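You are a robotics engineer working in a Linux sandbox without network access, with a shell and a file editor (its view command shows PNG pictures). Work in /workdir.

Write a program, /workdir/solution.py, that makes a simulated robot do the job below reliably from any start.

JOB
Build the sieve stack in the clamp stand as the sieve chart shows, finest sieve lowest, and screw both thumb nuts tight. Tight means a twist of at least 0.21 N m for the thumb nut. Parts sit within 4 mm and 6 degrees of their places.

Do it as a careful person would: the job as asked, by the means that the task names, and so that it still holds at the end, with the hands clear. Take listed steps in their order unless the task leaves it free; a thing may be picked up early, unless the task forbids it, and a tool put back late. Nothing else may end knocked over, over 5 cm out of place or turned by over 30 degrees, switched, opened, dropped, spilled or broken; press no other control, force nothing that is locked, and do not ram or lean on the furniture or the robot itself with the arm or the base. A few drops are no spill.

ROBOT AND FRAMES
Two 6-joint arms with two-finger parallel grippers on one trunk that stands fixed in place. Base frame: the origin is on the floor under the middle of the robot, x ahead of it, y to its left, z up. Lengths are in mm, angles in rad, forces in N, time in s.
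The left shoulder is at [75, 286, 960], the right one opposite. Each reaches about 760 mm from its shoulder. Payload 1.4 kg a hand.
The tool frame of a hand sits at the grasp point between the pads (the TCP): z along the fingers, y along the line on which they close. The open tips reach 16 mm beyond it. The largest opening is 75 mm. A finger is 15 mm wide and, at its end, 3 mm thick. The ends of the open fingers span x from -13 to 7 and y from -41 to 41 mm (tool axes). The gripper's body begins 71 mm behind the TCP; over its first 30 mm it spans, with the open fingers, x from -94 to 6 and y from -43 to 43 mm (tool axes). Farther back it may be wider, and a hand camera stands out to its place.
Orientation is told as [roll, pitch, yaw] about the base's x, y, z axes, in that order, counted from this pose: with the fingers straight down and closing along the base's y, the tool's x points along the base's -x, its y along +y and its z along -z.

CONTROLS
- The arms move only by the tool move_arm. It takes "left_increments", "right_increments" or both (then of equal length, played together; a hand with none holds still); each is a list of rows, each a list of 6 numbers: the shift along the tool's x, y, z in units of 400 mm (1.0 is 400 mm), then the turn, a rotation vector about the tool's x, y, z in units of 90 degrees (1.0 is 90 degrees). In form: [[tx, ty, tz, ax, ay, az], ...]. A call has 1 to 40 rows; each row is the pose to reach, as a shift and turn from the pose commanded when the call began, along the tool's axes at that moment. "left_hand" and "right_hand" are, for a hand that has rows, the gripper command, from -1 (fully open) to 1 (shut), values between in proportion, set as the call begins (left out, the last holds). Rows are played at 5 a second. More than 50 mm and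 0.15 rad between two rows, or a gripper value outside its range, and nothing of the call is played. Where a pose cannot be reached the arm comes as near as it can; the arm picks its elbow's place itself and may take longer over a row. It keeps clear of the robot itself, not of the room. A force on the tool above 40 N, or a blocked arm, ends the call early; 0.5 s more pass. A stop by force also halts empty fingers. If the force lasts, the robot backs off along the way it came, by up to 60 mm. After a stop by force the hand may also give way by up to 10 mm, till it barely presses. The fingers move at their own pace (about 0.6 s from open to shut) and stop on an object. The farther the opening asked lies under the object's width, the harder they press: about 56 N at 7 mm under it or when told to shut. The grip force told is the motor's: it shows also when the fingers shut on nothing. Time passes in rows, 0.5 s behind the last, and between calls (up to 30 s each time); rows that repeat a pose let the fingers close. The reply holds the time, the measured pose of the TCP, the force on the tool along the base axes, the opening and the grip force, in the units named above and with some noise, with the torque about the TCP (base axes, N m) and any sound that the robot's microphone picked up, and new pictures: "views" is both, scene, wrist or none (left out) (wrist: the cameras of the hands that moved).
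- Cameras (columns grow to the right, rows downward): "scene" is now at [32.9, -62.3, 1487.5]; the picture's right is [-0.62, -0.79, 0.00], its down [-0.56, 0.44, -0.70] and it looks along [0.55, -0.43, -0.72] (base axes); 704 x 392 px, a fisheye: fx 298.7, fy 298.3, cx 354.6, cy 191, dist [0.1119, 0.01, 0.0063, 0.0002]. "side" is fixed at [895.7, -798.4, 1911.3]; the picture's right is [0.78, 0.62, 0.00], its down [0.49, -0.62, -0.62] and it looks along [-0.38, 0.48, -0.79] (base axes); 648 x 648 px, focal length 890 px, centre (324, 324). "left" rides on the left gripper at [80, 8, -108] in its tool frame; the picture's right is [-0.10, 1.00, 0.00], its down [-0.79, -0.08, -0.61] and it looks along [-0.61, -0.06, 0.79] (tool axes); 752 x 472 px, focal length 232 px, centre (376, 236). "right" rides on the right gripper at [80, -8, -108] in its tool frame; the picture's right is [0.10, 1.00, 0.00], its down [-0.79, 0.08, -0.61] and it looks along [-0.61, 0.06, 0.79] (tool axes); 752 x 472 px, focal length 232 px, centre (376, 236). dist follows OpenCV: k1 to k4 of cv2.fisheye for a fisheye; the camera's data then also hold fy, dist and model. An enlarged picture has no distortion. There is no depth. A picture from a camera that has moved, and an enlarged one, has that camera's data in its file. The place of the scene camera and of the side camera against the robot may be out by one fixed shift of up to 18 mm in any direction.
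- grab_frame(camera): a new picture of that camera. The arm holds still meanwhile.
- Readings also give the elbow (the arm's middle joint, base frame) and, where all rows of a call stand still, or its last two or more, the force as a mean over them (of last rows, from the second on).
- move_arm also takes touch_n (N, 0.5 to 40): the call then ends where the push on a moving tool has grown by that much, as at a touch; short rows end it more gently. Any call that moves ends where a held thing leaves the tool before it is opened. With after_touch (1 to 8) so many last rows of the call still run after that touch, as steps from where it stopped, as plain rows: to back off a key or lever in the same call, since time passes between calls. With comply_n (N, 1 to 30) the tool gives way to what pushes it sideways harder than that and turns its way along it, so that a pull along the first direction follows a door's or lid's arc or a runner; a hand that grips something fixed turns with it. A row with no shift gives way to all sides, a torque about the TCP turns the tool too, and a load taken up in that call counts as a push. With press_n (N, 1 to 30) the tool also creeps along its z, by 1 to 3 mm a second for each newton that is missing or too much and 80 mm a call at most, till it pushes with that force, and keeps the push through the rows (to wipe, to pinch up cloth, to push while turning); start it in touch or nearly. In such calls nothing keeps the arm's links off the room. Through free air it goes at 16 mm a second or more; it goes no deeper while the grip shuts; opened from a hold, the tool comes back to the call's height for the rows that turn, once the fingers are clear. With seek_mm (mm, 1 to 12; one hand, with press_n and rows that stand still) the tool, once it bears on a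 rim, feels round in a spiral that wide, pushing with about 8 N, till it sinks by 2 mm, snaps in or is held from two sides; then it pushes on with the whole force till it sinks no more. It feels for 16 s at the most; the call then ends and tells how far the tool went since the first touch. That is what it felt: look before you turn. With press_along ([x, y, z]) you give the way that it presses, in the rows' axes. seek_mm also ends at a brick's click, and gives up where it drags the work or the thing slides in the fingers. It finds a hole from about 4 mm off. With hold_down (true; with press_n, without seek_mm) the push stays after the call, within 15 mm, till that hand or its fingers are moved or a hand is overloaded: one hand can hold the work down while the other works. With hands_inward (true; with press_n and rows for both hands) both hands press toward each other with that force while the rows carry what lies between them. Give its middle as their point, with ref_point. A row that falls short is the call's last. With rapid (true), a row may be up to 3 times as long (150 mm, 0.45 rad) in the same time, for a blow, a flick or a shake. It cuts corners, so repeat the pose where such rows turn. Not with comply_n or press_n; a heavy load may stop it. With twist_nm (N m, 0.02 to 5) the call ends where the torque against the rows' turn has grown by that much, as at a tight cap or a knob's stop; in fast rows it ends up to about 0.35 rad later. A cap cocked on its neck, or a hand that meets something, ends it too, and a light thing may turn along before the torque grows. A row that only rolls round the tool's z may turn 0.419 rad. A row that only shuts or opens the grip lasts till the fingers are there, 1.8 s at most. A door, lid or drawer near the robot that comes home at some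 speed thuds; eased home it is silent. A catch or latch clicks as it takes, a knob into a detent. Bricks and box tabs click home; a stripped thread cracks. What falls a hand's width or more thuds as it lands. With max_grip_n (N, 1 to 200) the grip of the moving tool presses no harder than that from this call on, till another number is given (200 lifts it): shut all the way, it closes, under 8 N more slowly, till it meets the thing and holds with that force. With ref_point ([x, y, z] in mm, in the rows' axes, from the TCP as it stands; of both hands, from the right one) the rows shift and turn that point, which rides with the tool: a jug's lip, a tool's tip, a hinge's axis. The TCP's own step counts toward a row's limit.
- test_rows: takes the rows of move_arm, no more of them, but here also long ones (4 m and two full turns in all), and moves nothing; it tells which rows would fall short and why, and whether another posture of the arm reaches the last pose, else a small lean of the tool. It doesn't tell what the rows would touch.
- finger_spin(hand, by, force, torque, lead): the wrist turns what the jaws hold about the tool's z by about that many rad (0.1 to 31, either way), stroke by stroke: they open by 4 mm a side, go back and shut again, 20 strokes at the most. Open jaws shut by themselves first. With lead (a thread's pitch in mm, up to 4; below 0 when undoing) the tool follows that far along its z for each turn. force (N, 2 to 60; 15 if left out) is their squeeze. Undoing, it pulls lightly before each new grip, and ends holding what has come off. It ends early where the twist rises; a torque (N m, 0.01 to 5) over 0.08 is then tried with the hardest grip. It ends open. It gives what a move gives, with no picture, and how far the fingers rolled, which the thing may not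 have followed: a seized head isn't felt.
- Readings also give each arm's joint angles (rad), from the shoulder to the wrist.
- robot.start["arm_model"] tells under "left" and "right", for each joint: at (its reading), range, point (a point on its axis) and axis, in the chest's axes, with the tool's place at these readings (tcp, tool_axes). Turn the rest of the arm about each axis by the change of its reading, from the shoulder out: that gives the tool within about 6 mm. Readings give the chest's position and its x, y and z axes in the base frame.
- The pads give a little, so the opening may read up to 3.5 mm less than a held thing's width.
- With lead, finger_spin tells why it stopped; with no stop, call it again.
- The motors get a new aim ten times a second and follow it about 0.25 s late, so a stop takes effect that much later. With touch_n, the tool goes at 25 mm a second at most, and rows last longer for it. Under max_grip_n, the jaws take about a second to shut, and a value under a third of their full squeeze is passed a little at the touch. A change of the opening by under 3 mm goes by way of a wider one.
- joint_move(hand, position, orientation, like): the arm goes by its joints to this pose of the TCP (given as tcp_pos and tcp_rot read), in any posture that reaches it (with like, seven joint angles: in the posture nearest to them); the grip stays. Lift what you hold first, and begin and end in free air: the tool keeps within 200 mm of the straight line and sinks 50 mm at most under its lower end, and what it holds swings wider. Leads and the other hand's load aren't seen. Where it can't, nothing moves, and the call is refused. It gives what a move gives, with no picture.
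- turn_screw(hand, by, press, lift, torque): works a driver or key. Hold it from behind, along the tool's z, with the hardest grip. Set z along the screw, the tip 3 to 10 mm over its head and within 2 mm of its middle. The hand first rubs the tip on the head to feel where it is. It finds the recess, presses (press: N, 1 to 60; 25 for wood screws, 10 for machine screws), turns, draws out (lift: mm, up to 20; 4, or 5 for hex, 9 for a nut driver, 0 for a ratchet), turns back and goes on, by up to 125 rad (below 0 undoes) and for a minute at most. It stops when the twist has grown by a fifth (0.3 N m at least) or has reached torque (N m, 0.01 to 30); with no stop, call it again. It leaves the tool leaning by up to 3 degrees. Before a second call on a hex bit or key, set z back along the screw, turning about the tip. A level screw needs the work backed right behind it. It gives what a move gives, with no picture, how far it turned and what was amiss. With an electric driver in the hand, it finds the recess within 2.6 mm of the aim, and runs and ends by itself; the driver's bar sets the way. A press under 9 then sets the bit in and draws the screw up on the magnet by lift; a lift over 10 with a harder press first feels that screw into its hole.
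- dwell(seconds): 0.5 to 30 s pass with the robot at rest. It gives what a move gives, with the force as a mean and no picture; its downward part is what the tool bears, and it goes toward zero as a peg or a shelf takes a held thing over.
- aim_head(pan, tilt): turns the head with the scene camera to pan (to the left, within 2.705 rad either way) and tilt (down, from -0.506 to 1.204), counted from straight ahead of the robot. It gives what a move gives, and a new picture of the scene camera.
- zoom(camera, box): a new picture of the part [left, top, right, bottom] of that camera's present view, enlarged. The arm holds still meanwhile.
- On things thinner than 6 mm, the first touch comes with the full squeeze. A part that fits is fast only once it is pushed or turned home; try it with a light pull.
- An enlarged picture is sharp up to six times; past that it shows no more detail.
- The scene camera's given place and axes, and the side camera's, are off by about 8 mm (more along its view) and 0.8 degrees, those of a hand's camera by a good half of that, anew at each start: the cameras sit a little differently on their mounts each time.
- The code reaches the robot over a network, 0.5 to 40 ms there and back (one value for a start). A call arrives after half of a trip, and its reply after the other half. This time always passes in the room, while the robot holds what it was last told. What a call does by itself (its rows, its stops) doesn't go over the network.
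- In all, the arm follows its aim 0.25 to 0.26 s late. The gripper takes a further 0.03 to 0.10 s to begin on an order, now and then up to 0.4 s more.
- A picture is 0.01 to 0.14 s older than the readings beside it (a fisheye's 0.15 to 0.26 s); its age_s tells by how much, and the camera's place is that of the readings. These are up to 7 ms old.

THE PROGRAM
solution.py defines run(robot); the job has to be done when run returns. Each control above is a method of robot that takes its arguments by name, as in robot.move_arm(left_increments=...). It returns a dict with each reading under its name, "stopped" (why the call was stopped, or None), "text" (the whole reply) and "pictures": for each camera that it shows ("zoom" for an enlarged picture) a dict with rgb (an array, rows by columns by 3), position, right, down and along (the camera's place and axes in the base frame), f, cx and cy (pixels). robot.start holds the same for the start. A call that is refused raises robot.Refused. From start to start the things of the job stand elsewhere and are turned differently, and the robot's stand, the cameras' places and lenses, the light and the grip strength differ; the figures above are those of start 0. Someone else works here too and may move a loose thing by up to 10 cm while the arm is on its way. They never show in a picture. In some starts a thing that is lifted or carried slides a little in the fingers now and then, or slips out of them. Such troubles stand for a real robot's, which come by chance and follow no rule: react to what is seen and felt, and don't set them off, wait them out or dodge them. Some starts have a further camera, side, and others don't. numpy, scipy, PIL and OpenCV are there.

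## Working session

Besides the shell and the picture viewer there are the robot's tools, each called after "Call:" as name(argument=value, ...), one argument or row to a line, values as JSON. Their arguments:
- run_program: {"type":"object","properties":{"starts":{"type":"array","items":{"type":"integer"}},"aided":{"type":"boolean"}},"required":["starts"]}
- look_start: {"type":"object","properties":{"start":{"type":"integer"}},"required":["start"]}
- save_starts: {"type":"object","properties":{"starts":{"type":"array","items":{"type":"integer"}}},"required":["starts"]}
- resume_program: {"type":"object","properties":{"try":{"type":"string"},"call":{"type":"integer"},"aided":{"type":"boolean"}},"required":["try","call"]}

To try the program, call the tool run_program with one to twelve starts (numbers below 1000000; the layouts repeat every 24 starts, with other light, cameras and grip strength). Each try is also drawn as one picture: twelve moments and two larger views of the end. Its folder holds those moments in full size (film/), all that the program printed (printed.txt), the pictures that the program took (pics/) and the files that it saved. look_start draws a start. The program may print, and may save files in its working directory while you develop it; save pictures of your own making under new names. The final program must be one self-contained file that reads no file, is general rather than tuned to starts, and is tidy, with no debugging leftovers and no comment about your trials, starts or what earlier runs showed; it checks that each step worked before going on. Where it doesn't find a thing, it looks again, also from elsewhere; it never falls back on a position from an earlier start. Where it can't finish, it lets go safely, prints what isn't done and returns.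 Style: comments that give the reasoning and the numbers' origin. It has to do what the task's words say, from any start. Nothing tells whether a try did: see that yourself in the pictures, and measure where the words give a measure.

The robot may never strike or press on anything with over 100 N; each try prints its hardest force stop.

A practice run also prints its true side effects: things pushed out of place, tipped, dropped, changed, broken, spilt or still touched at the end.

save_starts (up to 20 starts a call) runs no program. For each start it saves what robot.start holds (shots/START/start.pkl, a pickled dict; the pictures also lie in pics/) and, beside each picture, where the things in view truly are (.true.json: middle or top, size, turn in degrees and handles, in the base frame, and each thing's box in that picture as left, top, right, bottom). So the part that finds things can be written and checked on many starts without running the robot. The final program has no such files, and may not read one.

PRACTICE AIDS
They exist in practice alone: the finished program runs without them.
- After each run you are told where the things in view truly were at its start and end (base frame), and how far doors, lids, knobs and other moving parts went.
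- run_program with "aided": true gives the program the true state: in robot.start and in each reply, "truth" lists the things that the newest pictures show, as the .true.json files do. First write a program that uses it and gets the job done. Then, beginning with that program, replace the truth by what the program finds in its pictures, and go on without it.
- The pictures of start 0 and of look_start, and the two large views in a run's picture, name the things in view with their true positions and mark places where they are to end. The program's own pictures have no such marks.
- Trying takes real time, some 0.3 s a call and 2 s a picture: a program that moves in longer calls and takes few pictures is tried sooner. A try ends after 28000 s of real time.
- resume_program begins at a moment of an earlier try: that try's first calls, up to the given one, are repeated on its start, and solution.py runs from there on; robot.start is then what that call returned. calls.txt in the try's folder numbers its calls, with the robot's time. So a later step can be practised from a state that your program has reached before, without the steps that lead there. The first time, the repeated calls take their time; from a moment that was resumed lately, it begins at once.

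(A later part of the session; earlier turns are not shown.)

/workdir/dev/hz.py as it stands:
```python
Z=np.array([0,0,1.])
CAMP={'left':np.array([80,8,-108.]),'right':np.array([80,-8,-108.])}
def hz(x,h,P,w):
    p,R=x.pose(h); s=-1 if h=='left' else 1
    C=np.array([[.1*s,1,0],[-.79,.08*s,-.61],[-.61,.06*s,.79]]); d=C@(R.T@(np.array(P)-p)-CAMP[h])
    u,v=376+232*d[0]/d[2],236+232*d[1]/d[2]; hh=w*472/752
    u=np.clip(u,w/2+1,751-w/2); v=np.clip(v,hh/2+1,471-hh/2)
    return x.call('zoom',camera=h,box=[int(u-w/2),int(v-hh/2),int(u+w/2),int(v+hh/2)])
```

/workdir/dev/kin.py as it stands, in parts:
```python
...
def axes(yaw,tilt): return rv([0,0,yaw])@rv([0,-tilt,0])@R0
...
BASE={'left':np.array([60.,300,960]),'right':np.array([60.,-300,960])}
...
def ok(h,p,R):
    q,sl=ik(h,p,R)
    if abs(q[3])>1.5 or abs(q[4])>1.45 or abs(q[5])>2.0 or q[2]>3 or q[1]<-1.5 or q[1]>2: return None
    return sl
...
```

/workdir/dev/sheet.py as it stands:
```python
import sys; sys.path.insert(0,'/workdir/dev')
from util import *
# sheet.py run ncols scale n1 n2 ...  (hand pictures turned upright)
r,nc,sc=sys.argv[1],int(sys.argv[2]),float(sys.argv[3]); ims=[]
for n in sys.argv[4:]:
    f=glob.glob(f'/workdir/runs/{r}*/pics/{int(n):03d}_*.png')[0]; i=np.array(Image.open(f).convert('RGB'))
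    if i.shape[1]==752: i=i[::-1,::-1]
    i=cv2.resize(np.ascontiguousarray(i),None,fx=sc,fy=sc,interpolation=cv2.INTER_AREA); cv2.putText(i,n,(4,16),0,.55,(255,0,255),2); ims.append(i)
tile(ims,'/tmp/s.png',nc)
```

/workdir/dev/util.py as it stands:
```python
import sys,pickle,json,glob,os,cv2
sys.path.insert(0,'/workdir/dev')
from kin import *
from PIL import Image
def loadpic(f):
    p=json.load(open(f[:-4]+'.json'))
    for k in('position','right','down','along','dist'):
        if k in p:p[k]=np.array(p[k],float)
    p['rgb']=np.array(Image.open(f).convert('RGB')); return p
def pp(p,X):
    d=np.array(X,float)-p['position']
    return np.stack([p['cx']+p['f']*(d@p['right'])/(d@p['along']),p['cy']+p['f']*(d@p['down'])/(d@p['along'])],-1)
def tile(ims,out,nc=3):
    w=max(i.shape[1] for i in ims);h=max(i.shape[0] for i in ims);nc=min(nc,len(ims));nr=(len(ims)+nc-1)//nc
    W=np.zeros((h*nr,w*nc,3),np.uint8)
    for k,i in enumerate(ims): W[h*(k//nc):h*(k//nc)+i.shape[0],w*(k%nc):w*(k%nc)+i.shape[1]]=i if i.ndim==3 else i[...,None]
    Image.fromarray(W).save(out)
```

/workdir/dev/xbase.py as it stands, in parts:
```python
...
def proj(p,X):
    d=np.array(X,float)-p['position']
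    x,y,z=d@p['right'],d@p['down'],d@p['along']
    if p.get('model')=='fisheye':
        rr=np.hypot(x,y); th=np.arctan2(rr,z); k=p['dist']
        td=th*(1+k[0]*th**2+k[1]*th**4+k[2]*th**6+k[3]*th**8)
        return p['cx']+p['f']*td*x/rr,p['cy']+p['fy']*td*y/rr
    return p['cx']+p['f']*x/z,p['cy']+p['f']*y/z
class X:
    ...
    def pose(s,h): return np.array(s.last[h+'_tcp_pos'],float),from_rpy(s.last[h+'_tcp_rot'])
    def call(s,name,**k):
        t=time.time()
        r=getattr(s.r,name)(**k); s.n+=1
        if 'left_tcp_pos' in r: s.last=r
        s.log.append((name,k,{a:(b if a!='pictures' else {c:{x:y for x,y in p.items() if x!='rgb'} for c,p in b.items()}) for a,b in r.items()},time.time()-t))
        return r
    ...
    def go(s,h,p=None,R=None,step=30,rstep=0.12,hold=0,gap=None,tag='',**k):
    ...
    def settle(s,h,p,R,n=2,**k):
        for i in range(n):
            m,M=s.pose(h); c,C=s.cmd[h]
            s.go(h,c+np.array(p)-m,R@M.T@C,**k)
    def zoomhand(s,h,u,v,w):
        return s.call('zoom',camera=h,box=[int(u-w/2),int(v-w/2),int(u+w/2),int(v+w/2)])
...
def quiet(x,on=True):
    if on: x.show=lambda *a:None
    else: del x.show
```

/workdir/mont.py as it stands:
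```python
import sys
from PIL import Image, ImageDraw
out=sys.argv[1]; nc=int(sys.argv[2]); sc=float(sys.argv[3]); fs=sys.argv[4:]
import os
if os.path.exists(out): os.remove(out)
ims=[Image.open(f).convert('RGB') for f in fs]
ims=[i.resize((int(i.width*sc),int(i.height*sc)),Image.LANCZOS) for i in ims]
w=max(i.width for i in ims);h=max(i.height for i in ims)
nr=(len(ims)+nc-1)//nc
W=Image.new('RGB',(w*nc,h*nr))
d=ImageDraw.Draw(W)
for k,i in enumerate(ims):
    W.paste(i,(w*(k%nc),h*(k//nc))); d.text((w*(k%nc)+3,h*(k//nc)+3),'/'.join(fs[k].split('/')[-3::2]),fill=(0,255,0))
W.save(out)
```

Call:
resume_program(
  try="012_start0",
  call=267,
  aided=true,
)

```text
start 0: the program crashed; ended at 427 s after 107 calls; force stops 1, the hardest at 46 N; side effects: sieve on the floor; sieve on the floor; sieve lid is still touched; picture: runs/013_start0/film.png
truly, at the start (base frame, mm): sieve pan middle [571.0, 13.0, 790.0], turned -97.0 degrees; test sieve middle [424.0, 1.0, 790.0], turned -14.0 degrees; test sieve middle [468.0, -374.0, 790.0], turned -65.0 degrees; test sieve middle [527.0, 103.0, 790.0], turned -38.0 degrees; test sieve middle [457.0, -93.0, 790.0], turned -123.0 degrees; test sieve middle [560.0, -290.0, 790.0], turned -87.0 degrees; test sieve middle [417.0, 94.0, 790.0], turned -76.0 degrees; sieve lid middle [449.0, -494.0, 786.0], turned 25.0 degrees; clamp bar middle [396.0, -223.0, 781.0], turned -85.0 degrees; spacer sleeve middle [403.0, -387.0, 783.0], turned -10.0 degrees; spacer sleeve middle [494.0, -4.0, 783.0], turned -66.0 degrees; thumb nut middle [491.0, -290.0, 782.0], turned -104.0 degrees; thumb nut middle [598.0, -370.0, 782.0], turned -17.0 degrees; clamp stand middle [565.0, -140.0, 898.0], turned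 -90.0 degrees
truly, at the end (base frame, mm): sieve pan middle [580.0, 33.0, 804.0], turned -113.0 degrees; test sieve middle [469.0, -87.0, 804.0], turned -114.0 degrees; test sieve middle [445.0, -81.0, 804.0], turned -116.0 degrees; test sieve middle [406.0, -90.0, 804.0], turned -105.0 degrees; test sieve middle [383.0, -84.0, 804.0], turned -102.0 degrees; test sieve middle [498.0, -249.0, 15.0], turned -171.0 degrees; clamp bar middle [623.0, -166.0, 781.0], turned 77.0 degrees; spacer sleeve middle [553.0, -165.0, 797.0], turned 21.0 degrees; spacer sleeve middle [494.0, -4.0, 783.0], turned -66.0 degrees; thumb nut middle [491.0, -290.0, 782.0], turned -104.0 degrees; thumb nut middle [598.0, -370.0, 782.0], turned -17.0 degrees; clamp stand middle [578.0, -112.0, 898.0], turned -115.0 degrees; sieve chart middle [695.0, -256.0, 803.0], turned -89.0 degrees; low spot switch middle [830.0, -199.0, 840.0], turned to 18.0 degrees (shut -18.0, open 18.0); light bar switch middle [830.0, -260.0, 840.0], turned to 18.0 degrees (shut -18.0, open 18.0)
truly, parts that move: low spot switch turns from -18 (shut) to 18 (open) degrees: 18 at the start, 18 to 18 on the way, 18 at the end; light bar switch turns from -18 (shut) to 18 (open) degrees: 18 at the start, 18 to 18 on the way, 18 at the end; high spot switch turns from -18 (shut) to 18 (open) degrees: 18 at the start, 18 to 18 on the way, 18 at the end
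>> -16 [565.0, -140.0, 1021.0] yaw 90.0 tilt 7 [1006.0, 1035.0]
       (array([-0.55,  0.76,  1.25, -0.37, -0.7 ,  0.04]), np.float64(64.15700775355288)) [1.3, -0.7, 3.0] []
    >> -24 [566.0, -140.0, 1021.0] yaw 89.0 tilt 5 [1009.0, 1034.0]
       (array([-0.55,  0.78,  1.29, -0.43, -0.7 ,  0.04]), np.float64(69.47184270089747)) [-0.1, 0.5, 9.0] []
    >> -32 [569.0, -141.0, 1022.0] yaw 89.0 tilt 10 [1012.0, 1032.0]
       (array([-0.55,  0.8 ,  1.35, -0.52, -0.68,  0.04]), np.float64(78.06747697714894)) [-1.5, 3.2, 14.8] []
    >> -40 [573.0, -143.0, 1023.0] yaw 90.0 tilt 18 [1011.0, 1035.0]
       (array([-0.56,  0.84,  1.43, -0.64, -0.66,  0.04]), np.float64(89.04533681783249)) [-3.1, 2.6, 21.3] []
    >> done [622.0, -166.0, 781.0] yaw 78.0 tilt 0 [775.0, 787.0]
34
45 spacer sleeve held [ 2.8  -0.59 12.46] 1 18.6
    >>  [553.0, -164.0, 1032.0] yaw 21.0 tilt 1 [1024.0, 1040.0]
    >>  [553.0, -165.0, 1023.0] yaw 21.0 tilt 1 [1015.0, 1031.0]
    >>  [554.0, -165.0, 1002.0] yaw 21.0 tilt 2 [993.0, 1010.0]
69 placed [553.0, -165.0, 797.0] 0 [789.0, 805.0] stand [578.0, -112.0, 898.0] t 395.9
80 spacer sleeve held [42.44  1.78 59.99] 0 0.0
    >>  [553.0, -165.0, 797.0] yaw 21.0 tilt 0 [789.0, 805.0]
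    >>  [553.0, -165.0, 797.0] yaw 21.0 tilt 0 [789.0, 805.0]
    >>  [553.0, -165.0, 797.0] yaw 21.0 tilt 0 [789.0, 805.0]
104 placed [553.0, -165.0, 797.0] 0 [789.0, 805.0] stand [578.0, -112.0, 898.0] t 425.3
Traceback (most recent call last):
  File "solution.py", line 79, in run
    try: main(x)
         ~~~~^^^
  File "solution.py", line 152, in main
    small(x,h,'thumb nut',np.array([491,-290,783.]),-1,7.5,1021.5)
    ~~~~~^^^^^^^^^^^^^^^^^^^^^^^^^^^^^^^^^^^^^^^^^^^^^^^^^^^^^^^^^
  File "solution.py", line 108, in small
    if i==0: x.go(h,[min(P[0],450),P[1],880],R,gap=48)
             ~~~~^^^^^^^^^^^^^^^^^^^^^^^^^^^^^^^^^^^^^
  File "solution.py", line 66, in go
    r=s.call('move_arm',**k); s.cmd[h]=(p,R); s.show(h,tag)
  File "solution.py", line 50, in call
    r=getattr(s.r,name)(**k); s.n+=1
Refused: the rows must be a list of 1 to 40 entries
```

```bash
cd /workdir; head -34 runs/013_start0/printed.txt | sed 's/np.float64//;s/array//' | cut -c1-130; ls runs/013_start0/pics | grep png | tr '\n' ' '; python3 dev/sheet.py 013 3 0.8 $(ls runs/013_start0/pics | grep png | awk -F_ '$1>304' | head -9 | cut -c1-3)
```

```text
    >> grip [573.0, -143.0, 986.0] yaw -167.0 tilt 7 [976.0, 995.0]
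    >> up [573.0, -143.0, 987.0] yaw -167.0 tilt 7 [978.0, 996.0]
23.5 [ 542.4 -159.6 1008.5]
    >> turned [517.0, -119.0, 1021.0] yaw 71.0 tilt 4 [1010.0, 1033.0]
    >> 15 [540.0, -143.0, 1030.0] yaw 87.0 tilt 9 [1013.0, 1047.0]
       (([-0.59,  0.7 ,  1.25, -0.31, -0.72,  0.05]), (64.31062893904164)) [6.3, -3.1, -0.4] []
    >> 15 [528.0, -136.0, 1045.0] yaw 88.0 tilt 8 [1029.0, 1061.0]
       (([-0.6 ,  0.64,  1.3 , -0.3 , -0.66,  0.04]), (71.11605414554668)) [5.1, -2.3, -0.9] []
    >> 12 [555.0, -149.0, 1049.0] yaw 90.0 tilt 7 [1034.0, 1064.0]
       (([-0.58,  0.74,  1.14, -0.25, -0.65,  0.04]), (51.78446274197432)) [-1.4, 1.5, -1.1] []
    >> 9 [564.0, -149.0, 1037.0] yaw 91.0 tilt 8 [1021.0, 1052.0]
       (([-0.56,  0.76,  1.16, -0.29, -0.67,  0.04]), (53.8246790764959)) [-1.0, 1.3, -0.8] []
    >> 7 [566.0, -142.0, 1034.0] yaw 90.0 tilt 8 [1018.0, 1049.0]
       (([-0.55,  0.76,  1.18, -0.3 , -0.7 ,  0.04]), (56.36414252623439)) [-3.1, 1.6, -0.2] []
    >> 5 [566.0, -141.0, 1027.0] yaw 90.0 tilt 8 [1011.0, 1044.0]
       (([-0.54,  0.75,  1.2 , -0.31, -0.7 ,  0.04]), (58.46965320067028)) [1.2, -0.4, 0.1] []
    >> 3 [566.0, -140.0, 1031.0] yaw 90.0 tilt 8 [1016.0, 1047.0]
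       (([-0.54,  0.75,  1.2 , -0.31, -0.71,  0.04]), (58.46255332344077)) [-3.7, 1.0, -2.6] []
    >> 1 [565.0, -139.0, 1023.0] yaw 90.0 tilt 9 [1006.0, 1039.0]
       (([-0.54,  0.74,  1.22, -0.32, -0.7 ,  0.04]), (60.145039433995294)) [3.2, -2.8, -1.7] []
    >> -1 [566.0, -139.0, 1029.0] yaw 90.0 tilt 8 [1013.0, 1045.0]
       (([-0.55,  0.74,  1.2 , -0.31, -0.7 ,  0.04]), (58.719275861353196)) [1.7, -0.7, -0.7] []
    >> -4 [565.0, -139.0, 1021.0] yaw 90.0 tilt 8 [1004.0, 1037.0]
       (([-0.55,  0.75,  1.22, -0.33, -0.7 ,  0.04]), (61.034735986775445)) [4.7, -3.4, 0.9] []
    >> -8 [565.0, -139.0, 1021.0] yaw 90.0 tilt 8 [1005.0, 1037.0]
       (([-0.55,  0.75,  1.23, -0.34, -0.7 ,  0.04]), (61.315326688704204)) [4.4, -2.2, 0.4] []
    >> -16 [565.0, -140.0, 1021.0] yaw 90.0 tilt 7 [1006.0, 1035.0]
       (([-0.55,  0.76,  1.25, -0.37, -0.7 ,  0.04]), (64.15700775355288)) [1.3, -0.7, 3.0] []
    >> -24 [566.0, -140.0, 1021.0] yaw 89.0 tilt 5 [1009.0, 1034.0]
       (([-0.55,  0.78,  1.29, -0.43, -0.7 ,  0.04]), (69.47184270089747)) [-0.1, 0.5, 9.0] []
    >> -32 [569.0, -141.0, 1022.0] yaw 89.0 tilt 10 [1012.0, 1032.0]
       (([-0.55,  0.8 ,  1.35, -0.52, -0.68,  0.04]), (78.06747697714894)) [-1.5, 3.2, 14.8] []
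    >> -40 [573.0, -143.0, 1023.0] yaw 90.0 tilt 18 [1011.0, 1035.0]
       (([-0.56,  0.84,  1.43, -0.64, -0.66,  0.04]), (89.04533681783249)) [-3.1, 2.6, 21.3] []
306_scene.png 311_left.png 313_left.png 318_left.png 319_zoom.png 325_left.png 326_zoom.png 327_scene.png 328_zoom.png 338_left.png 341_left.png 344_side.png 348_zoom.png 351_zoom.png 354_side.png 358_right.png 362_zoom.png 375_zoom.png 378_zoom.png 380_side.png 384_zoom.png 388_zoom.png 391_side.png 395_right.png 399_zoom.png 411_zoom.png 415_zoom.png 417_side.png 
```

View /tmp/s.png

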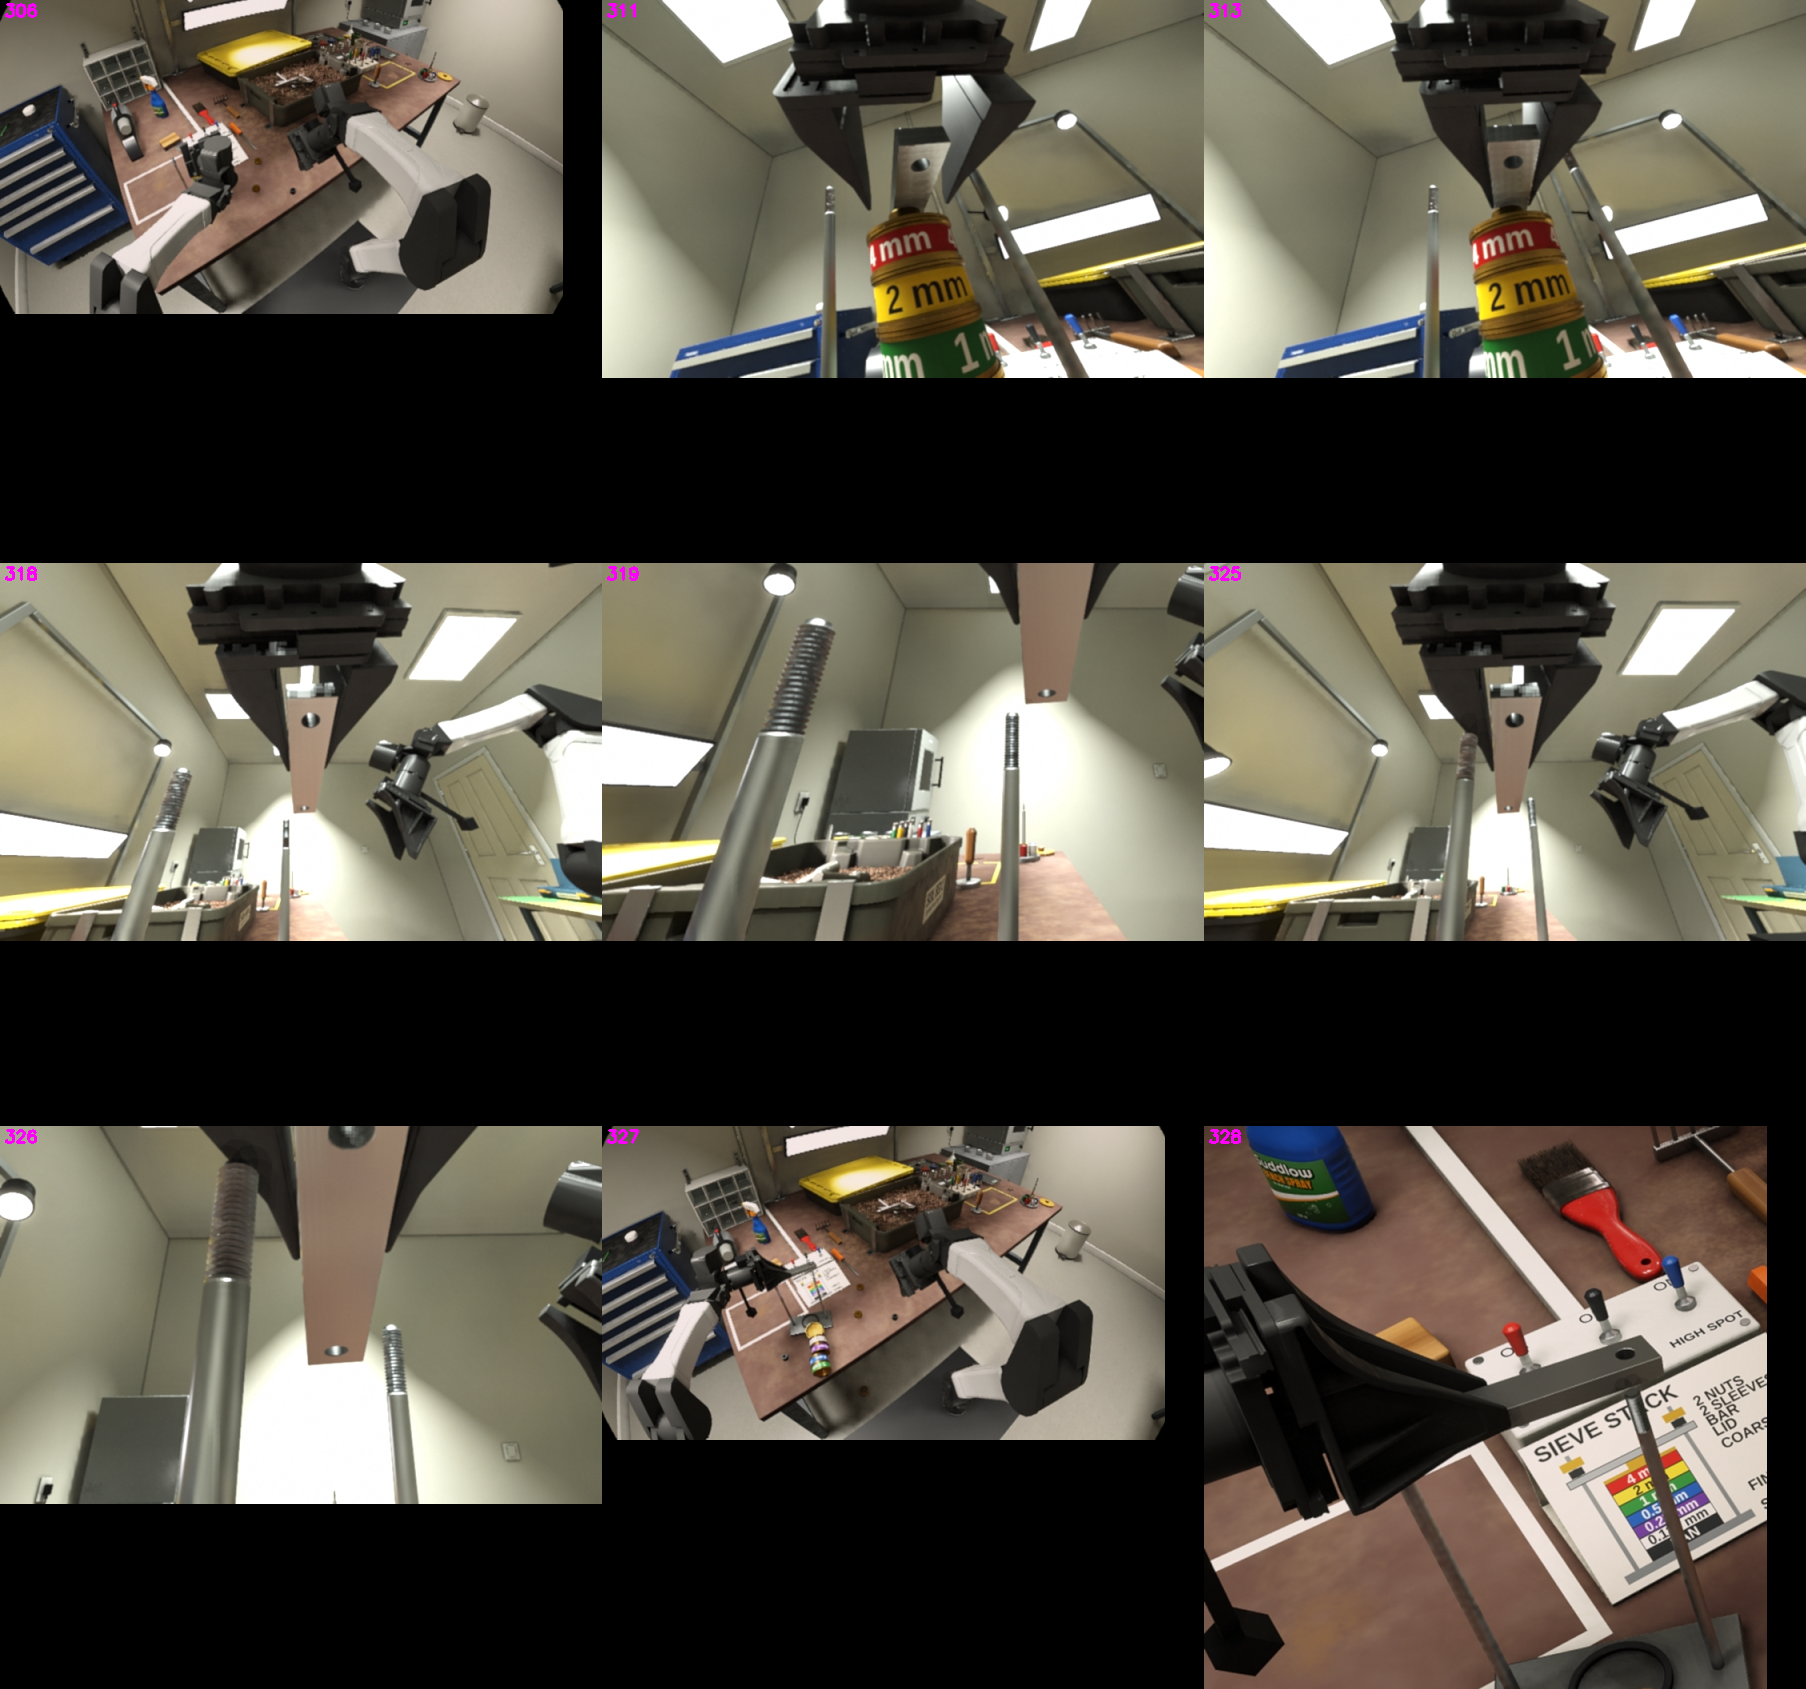

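```bash
cd /workdir; python3 - <<'E'
import pickle
L=pickle.load(open('runs/013_start0/log.pkl','rb'))
for i,(n,k,r,t) in enumerate(L[:11]):
    if n=='move_arm':
        print(i+1,r['t'],r['left_tcp_pos'],r['left_force'],r['left_wrist_torque'],r['left_finger_gap'],r['stopped'],r.get('sound'),r['left_joint angles'])
        print('    ',[(t['name'][-5:],t['centre'],t['tilt']) for t in r['truth'] if t['name'] in('sieve lid','clamp stand','clamp bar')])
print(L[7][2]['text'][:700])
E
python3 mont.py /tmp/s.png 2 1.2 runs/013_start0/film/0[0-3]*; ls runs/013_start0/film
```

```text
1 325.5 [544.7, -164.9, 1018.9] [-1.0, 2.1, 0.6] [-0.01, 0.0, 0.02] 54.9 None None [0.991, 1.278, 0.0, 0.337, 0.124, 2.756, 0.175]
     [('e lid', [566.0, -141.0, 968.0], 0), ('p bar', [571.0, -142.0, 985.0], 0), ('stand', [565.0, -140.0, 898.0], 0)]
2 326.2 [543.3, -161.9, 1008.1] [-1.2, 1.3, 0.8] [0.01, -0.01, -0.05] 54.9 None None [0.993, 1.299, 0.0, 0.319, 0.162, 2.773, 0.183]
     [('e lid', [566.0, -141.0, 968.0], 0), ('p bar', [571.0, -142.0, 985.0], 0), ('stand', [565.0, -140.0, 898.0], 0)]
3 326.9 [543.5, -161.5, 1009.5] [-0.8, 1.1, 0.6] [0.04, -0.04, -0.02] 54.9 None None [0.991, 1.295, 0.0, 0.321, 0.161, 2.777, 0.185]
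     [('e lid', [566.0, -141.0, 968.0], 0), ('p bar', [571.0, -142.0, 985.0], 0), ('stand', [565.0, -140.0, 898.0], 0)]
4 327.6 [543.1, -160.6, 1005.5] [-1.4, 1.7, 0.8] [0.01, 0.02, -0.06] 54.9 None None [0.993, 1.299, 0.0, 0.325, 0.161, 2.784, 0.187]
     [('e lid', [566.0, -141.0, 968.0], 0), ('p bar', [571.0, -142.0, 985.0], 0), ('stand', [565.0, -140.0, 898.0], 0)]
6 329.2 [543.0, -160.2, 1004.6] [-0.7, 1.4, 0.5] [0.02, 0.04, -0.06] 23.5 None None [0.993, 1.312, 0.0, 0.305, 0.164, 2.793, 0.188]
     [('e lid', [566.0, -141.0, 968.0], 0), ('p bar', [573.0, -143.0, 986.0], 7), ('stand', [565.0, -140.0, 898.0], 0)]
8 329.9 [542.4, -159.6, 1008.5] [0.9, -1.3, -2.8] [0.0, 0.02, 0.02] 23.5 None None [0.993, 1.314, 0.0, 0.286, 0.18, 2.793, 0.188]
     [('e lid', [566.0, -141.0, 968.0], 0), ('p bar', [573.0, -143.0, 987.0], 7), ('stand', [565.0, -140.0, 898.0], 0)]
9 334.9 [519.7, -103.0, 1080.5] [-3.7, 5.0, 23.4] [1.0, -0.04, 1.19] 23.5 None None [0.449, 1.112, 0.0, 0.405, 0.354, 0.091, -0.438]
     [('e lid', [469.0, -105.0, 955.0], 32), ('p bar', [517.0, -119.0, 1021.0], 4), ('stand', [533.0, -124.0, 903.0], 16)]
10 336.6 [527.2, -123.3, 1053.4] [6.3, -3.1, -0.4] [0.04, -0.03, 0.09] 23.4 None None [0.499, 0.86, 0.0, 0.988, -0.099, 0.442, -0.147]
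     [('e lid', [107.0, -9.0, 167.0], 58), ('p bar', [540.0, -143.0, 1030.0], 9), ('stand', [554.0, -133.0, 901.0], 6)]
11 338.1 [515.6, -117.0, 1068.3] [5.1, -2.3, -0.9] [-0.01, 0.01, -0.02] 23.4 None None [0.501, 0.773, 0.0, 1.094, -0.14, 0.461, -0.12]
     [('e lid', [107.0, -9.0, 167.0], 58), ('p bar', [528.0, -136.0, 1045.0], 8), ('stand', [566.0, -137.0, 898.0], 0)]
t: 329.9
left_tcp_pos: [542.4, -159.6, 1008.5]
left_tcp_rot: [0.141, -1.499, 0.093]
left_force: [0.9, -1.3, -2.8]
left_wrist_torque: [0.0, 0.02, 0.02]
left_finger_gap: 23.5
left_grasp_force: 55.6
left_joint angles: [0.993, 1.314, 0.0, 0.286, 0.18, 2.793, 0.188]
left_elbow: [210.1, 67.0, 1028.0]
left hand out of reach, approached as far as the arm can: row 1 (row 1: the arm is stretched; short by 11.0 mm and 0.0 rad)
right_tcp_pos: [331.0, -377.5, 1000.4]
right_tcp_rot: [0.005, -0.642, -0.028]
right_force: [0.8, 0.1, 0.3]
right_wrist_torque: [0.03, -0.02, -0.05]
right_finger_gap: 49.7
right_grasp_force: 0.1
right_joint angles: [-0.354, -0.365, 0.0, 2.122, 0.768, 1.372, -0.265]
right_elbow: [-
00_309s.png
01_324s.png
02_324s.png
03_342s.png
04_344s.png
05_363s.png
06_363s.png
07_383s.png
08_403s.png
09_425s.png
10_425s.png
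11_427s.png
```

```bash
cd /workdir
cat > dev/e9.py <<'E'
def main(x):
    quiet(x)
    for h,s in(('left',1),('right',-1)):
        x.go(h,[170,450*s,1000],axes(54*D*s,0),gap=75,hold=2)
        hz(x,h,x.pose(h)[0]-10*Z,190)
    r=x.call('aim_head',pan=-0.12,tilt=0.95); pic=r['pictures']['scene']; T={}
    for X_ in(380,600):
        for Y in(300,40,-220,-480):
            u,v=proj(pic,[X_,Y,775]); r=x.zoomhand('scene',u,v,130)
    r=x.call('grab_frame',camera='scene'); TT=r['truth']
    S=np.array([t for t in TT if t['name']=='clamp stand'][0]['centre'])
    for h,s,names in(('right',-1,('sieve lid','thumb nut','spacer sleeve','clamp bar')),('left',1,('sieve pan','clamp stand'))):
        x.go(h,[S[0]-130,250*s,900],axes(0,40*D),gap=48)
        for nm in names:
            C=[t for t in TT if t['name']==nm]
            if not C: continue
            t=max(C,key=lambda t:t['centre'][1]*s); c=np.array(t['centre'])
            y=np.arctan2(*(c-BASE[h])[1::-1]); P=np.array([c[0],c[1],838.])
            if nm=='clamp bar': y=((t['yaw']+45)%180-45)*D
            if nm=='clamp stand': y=-10*D; P+=[-50,0,30]; c[2]=800
            R=axes(y,40*D)
            if (ok(h,P,R) or 0)<5 or (nm!='clamp stand' and nm!='clamp bar' and abs(P[1]-S[1])<125 and P[0]>S[0]-70): continue
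            if nm=='clamp bar' and P[0]>S[0]-100: continue
            x.go(h,[min(P[0],S[0]-130),P[1],900],R); x.go(h,P+[0,0,20],R); x.settle(h,P,R,1,hold=2); hz(x,h,c,400 if 'clamp' in nm else 300)
            x.go(h,[min(P[0],S[0]-130),P[1],900],R)
        x.go(h,[S[0]-200,300*s,950],axes(0,30*D))
E
cat dev/kin.py dev/xbase.py dev/hz.py dev/e9.py > solution.py
```

```text
(no output)
```

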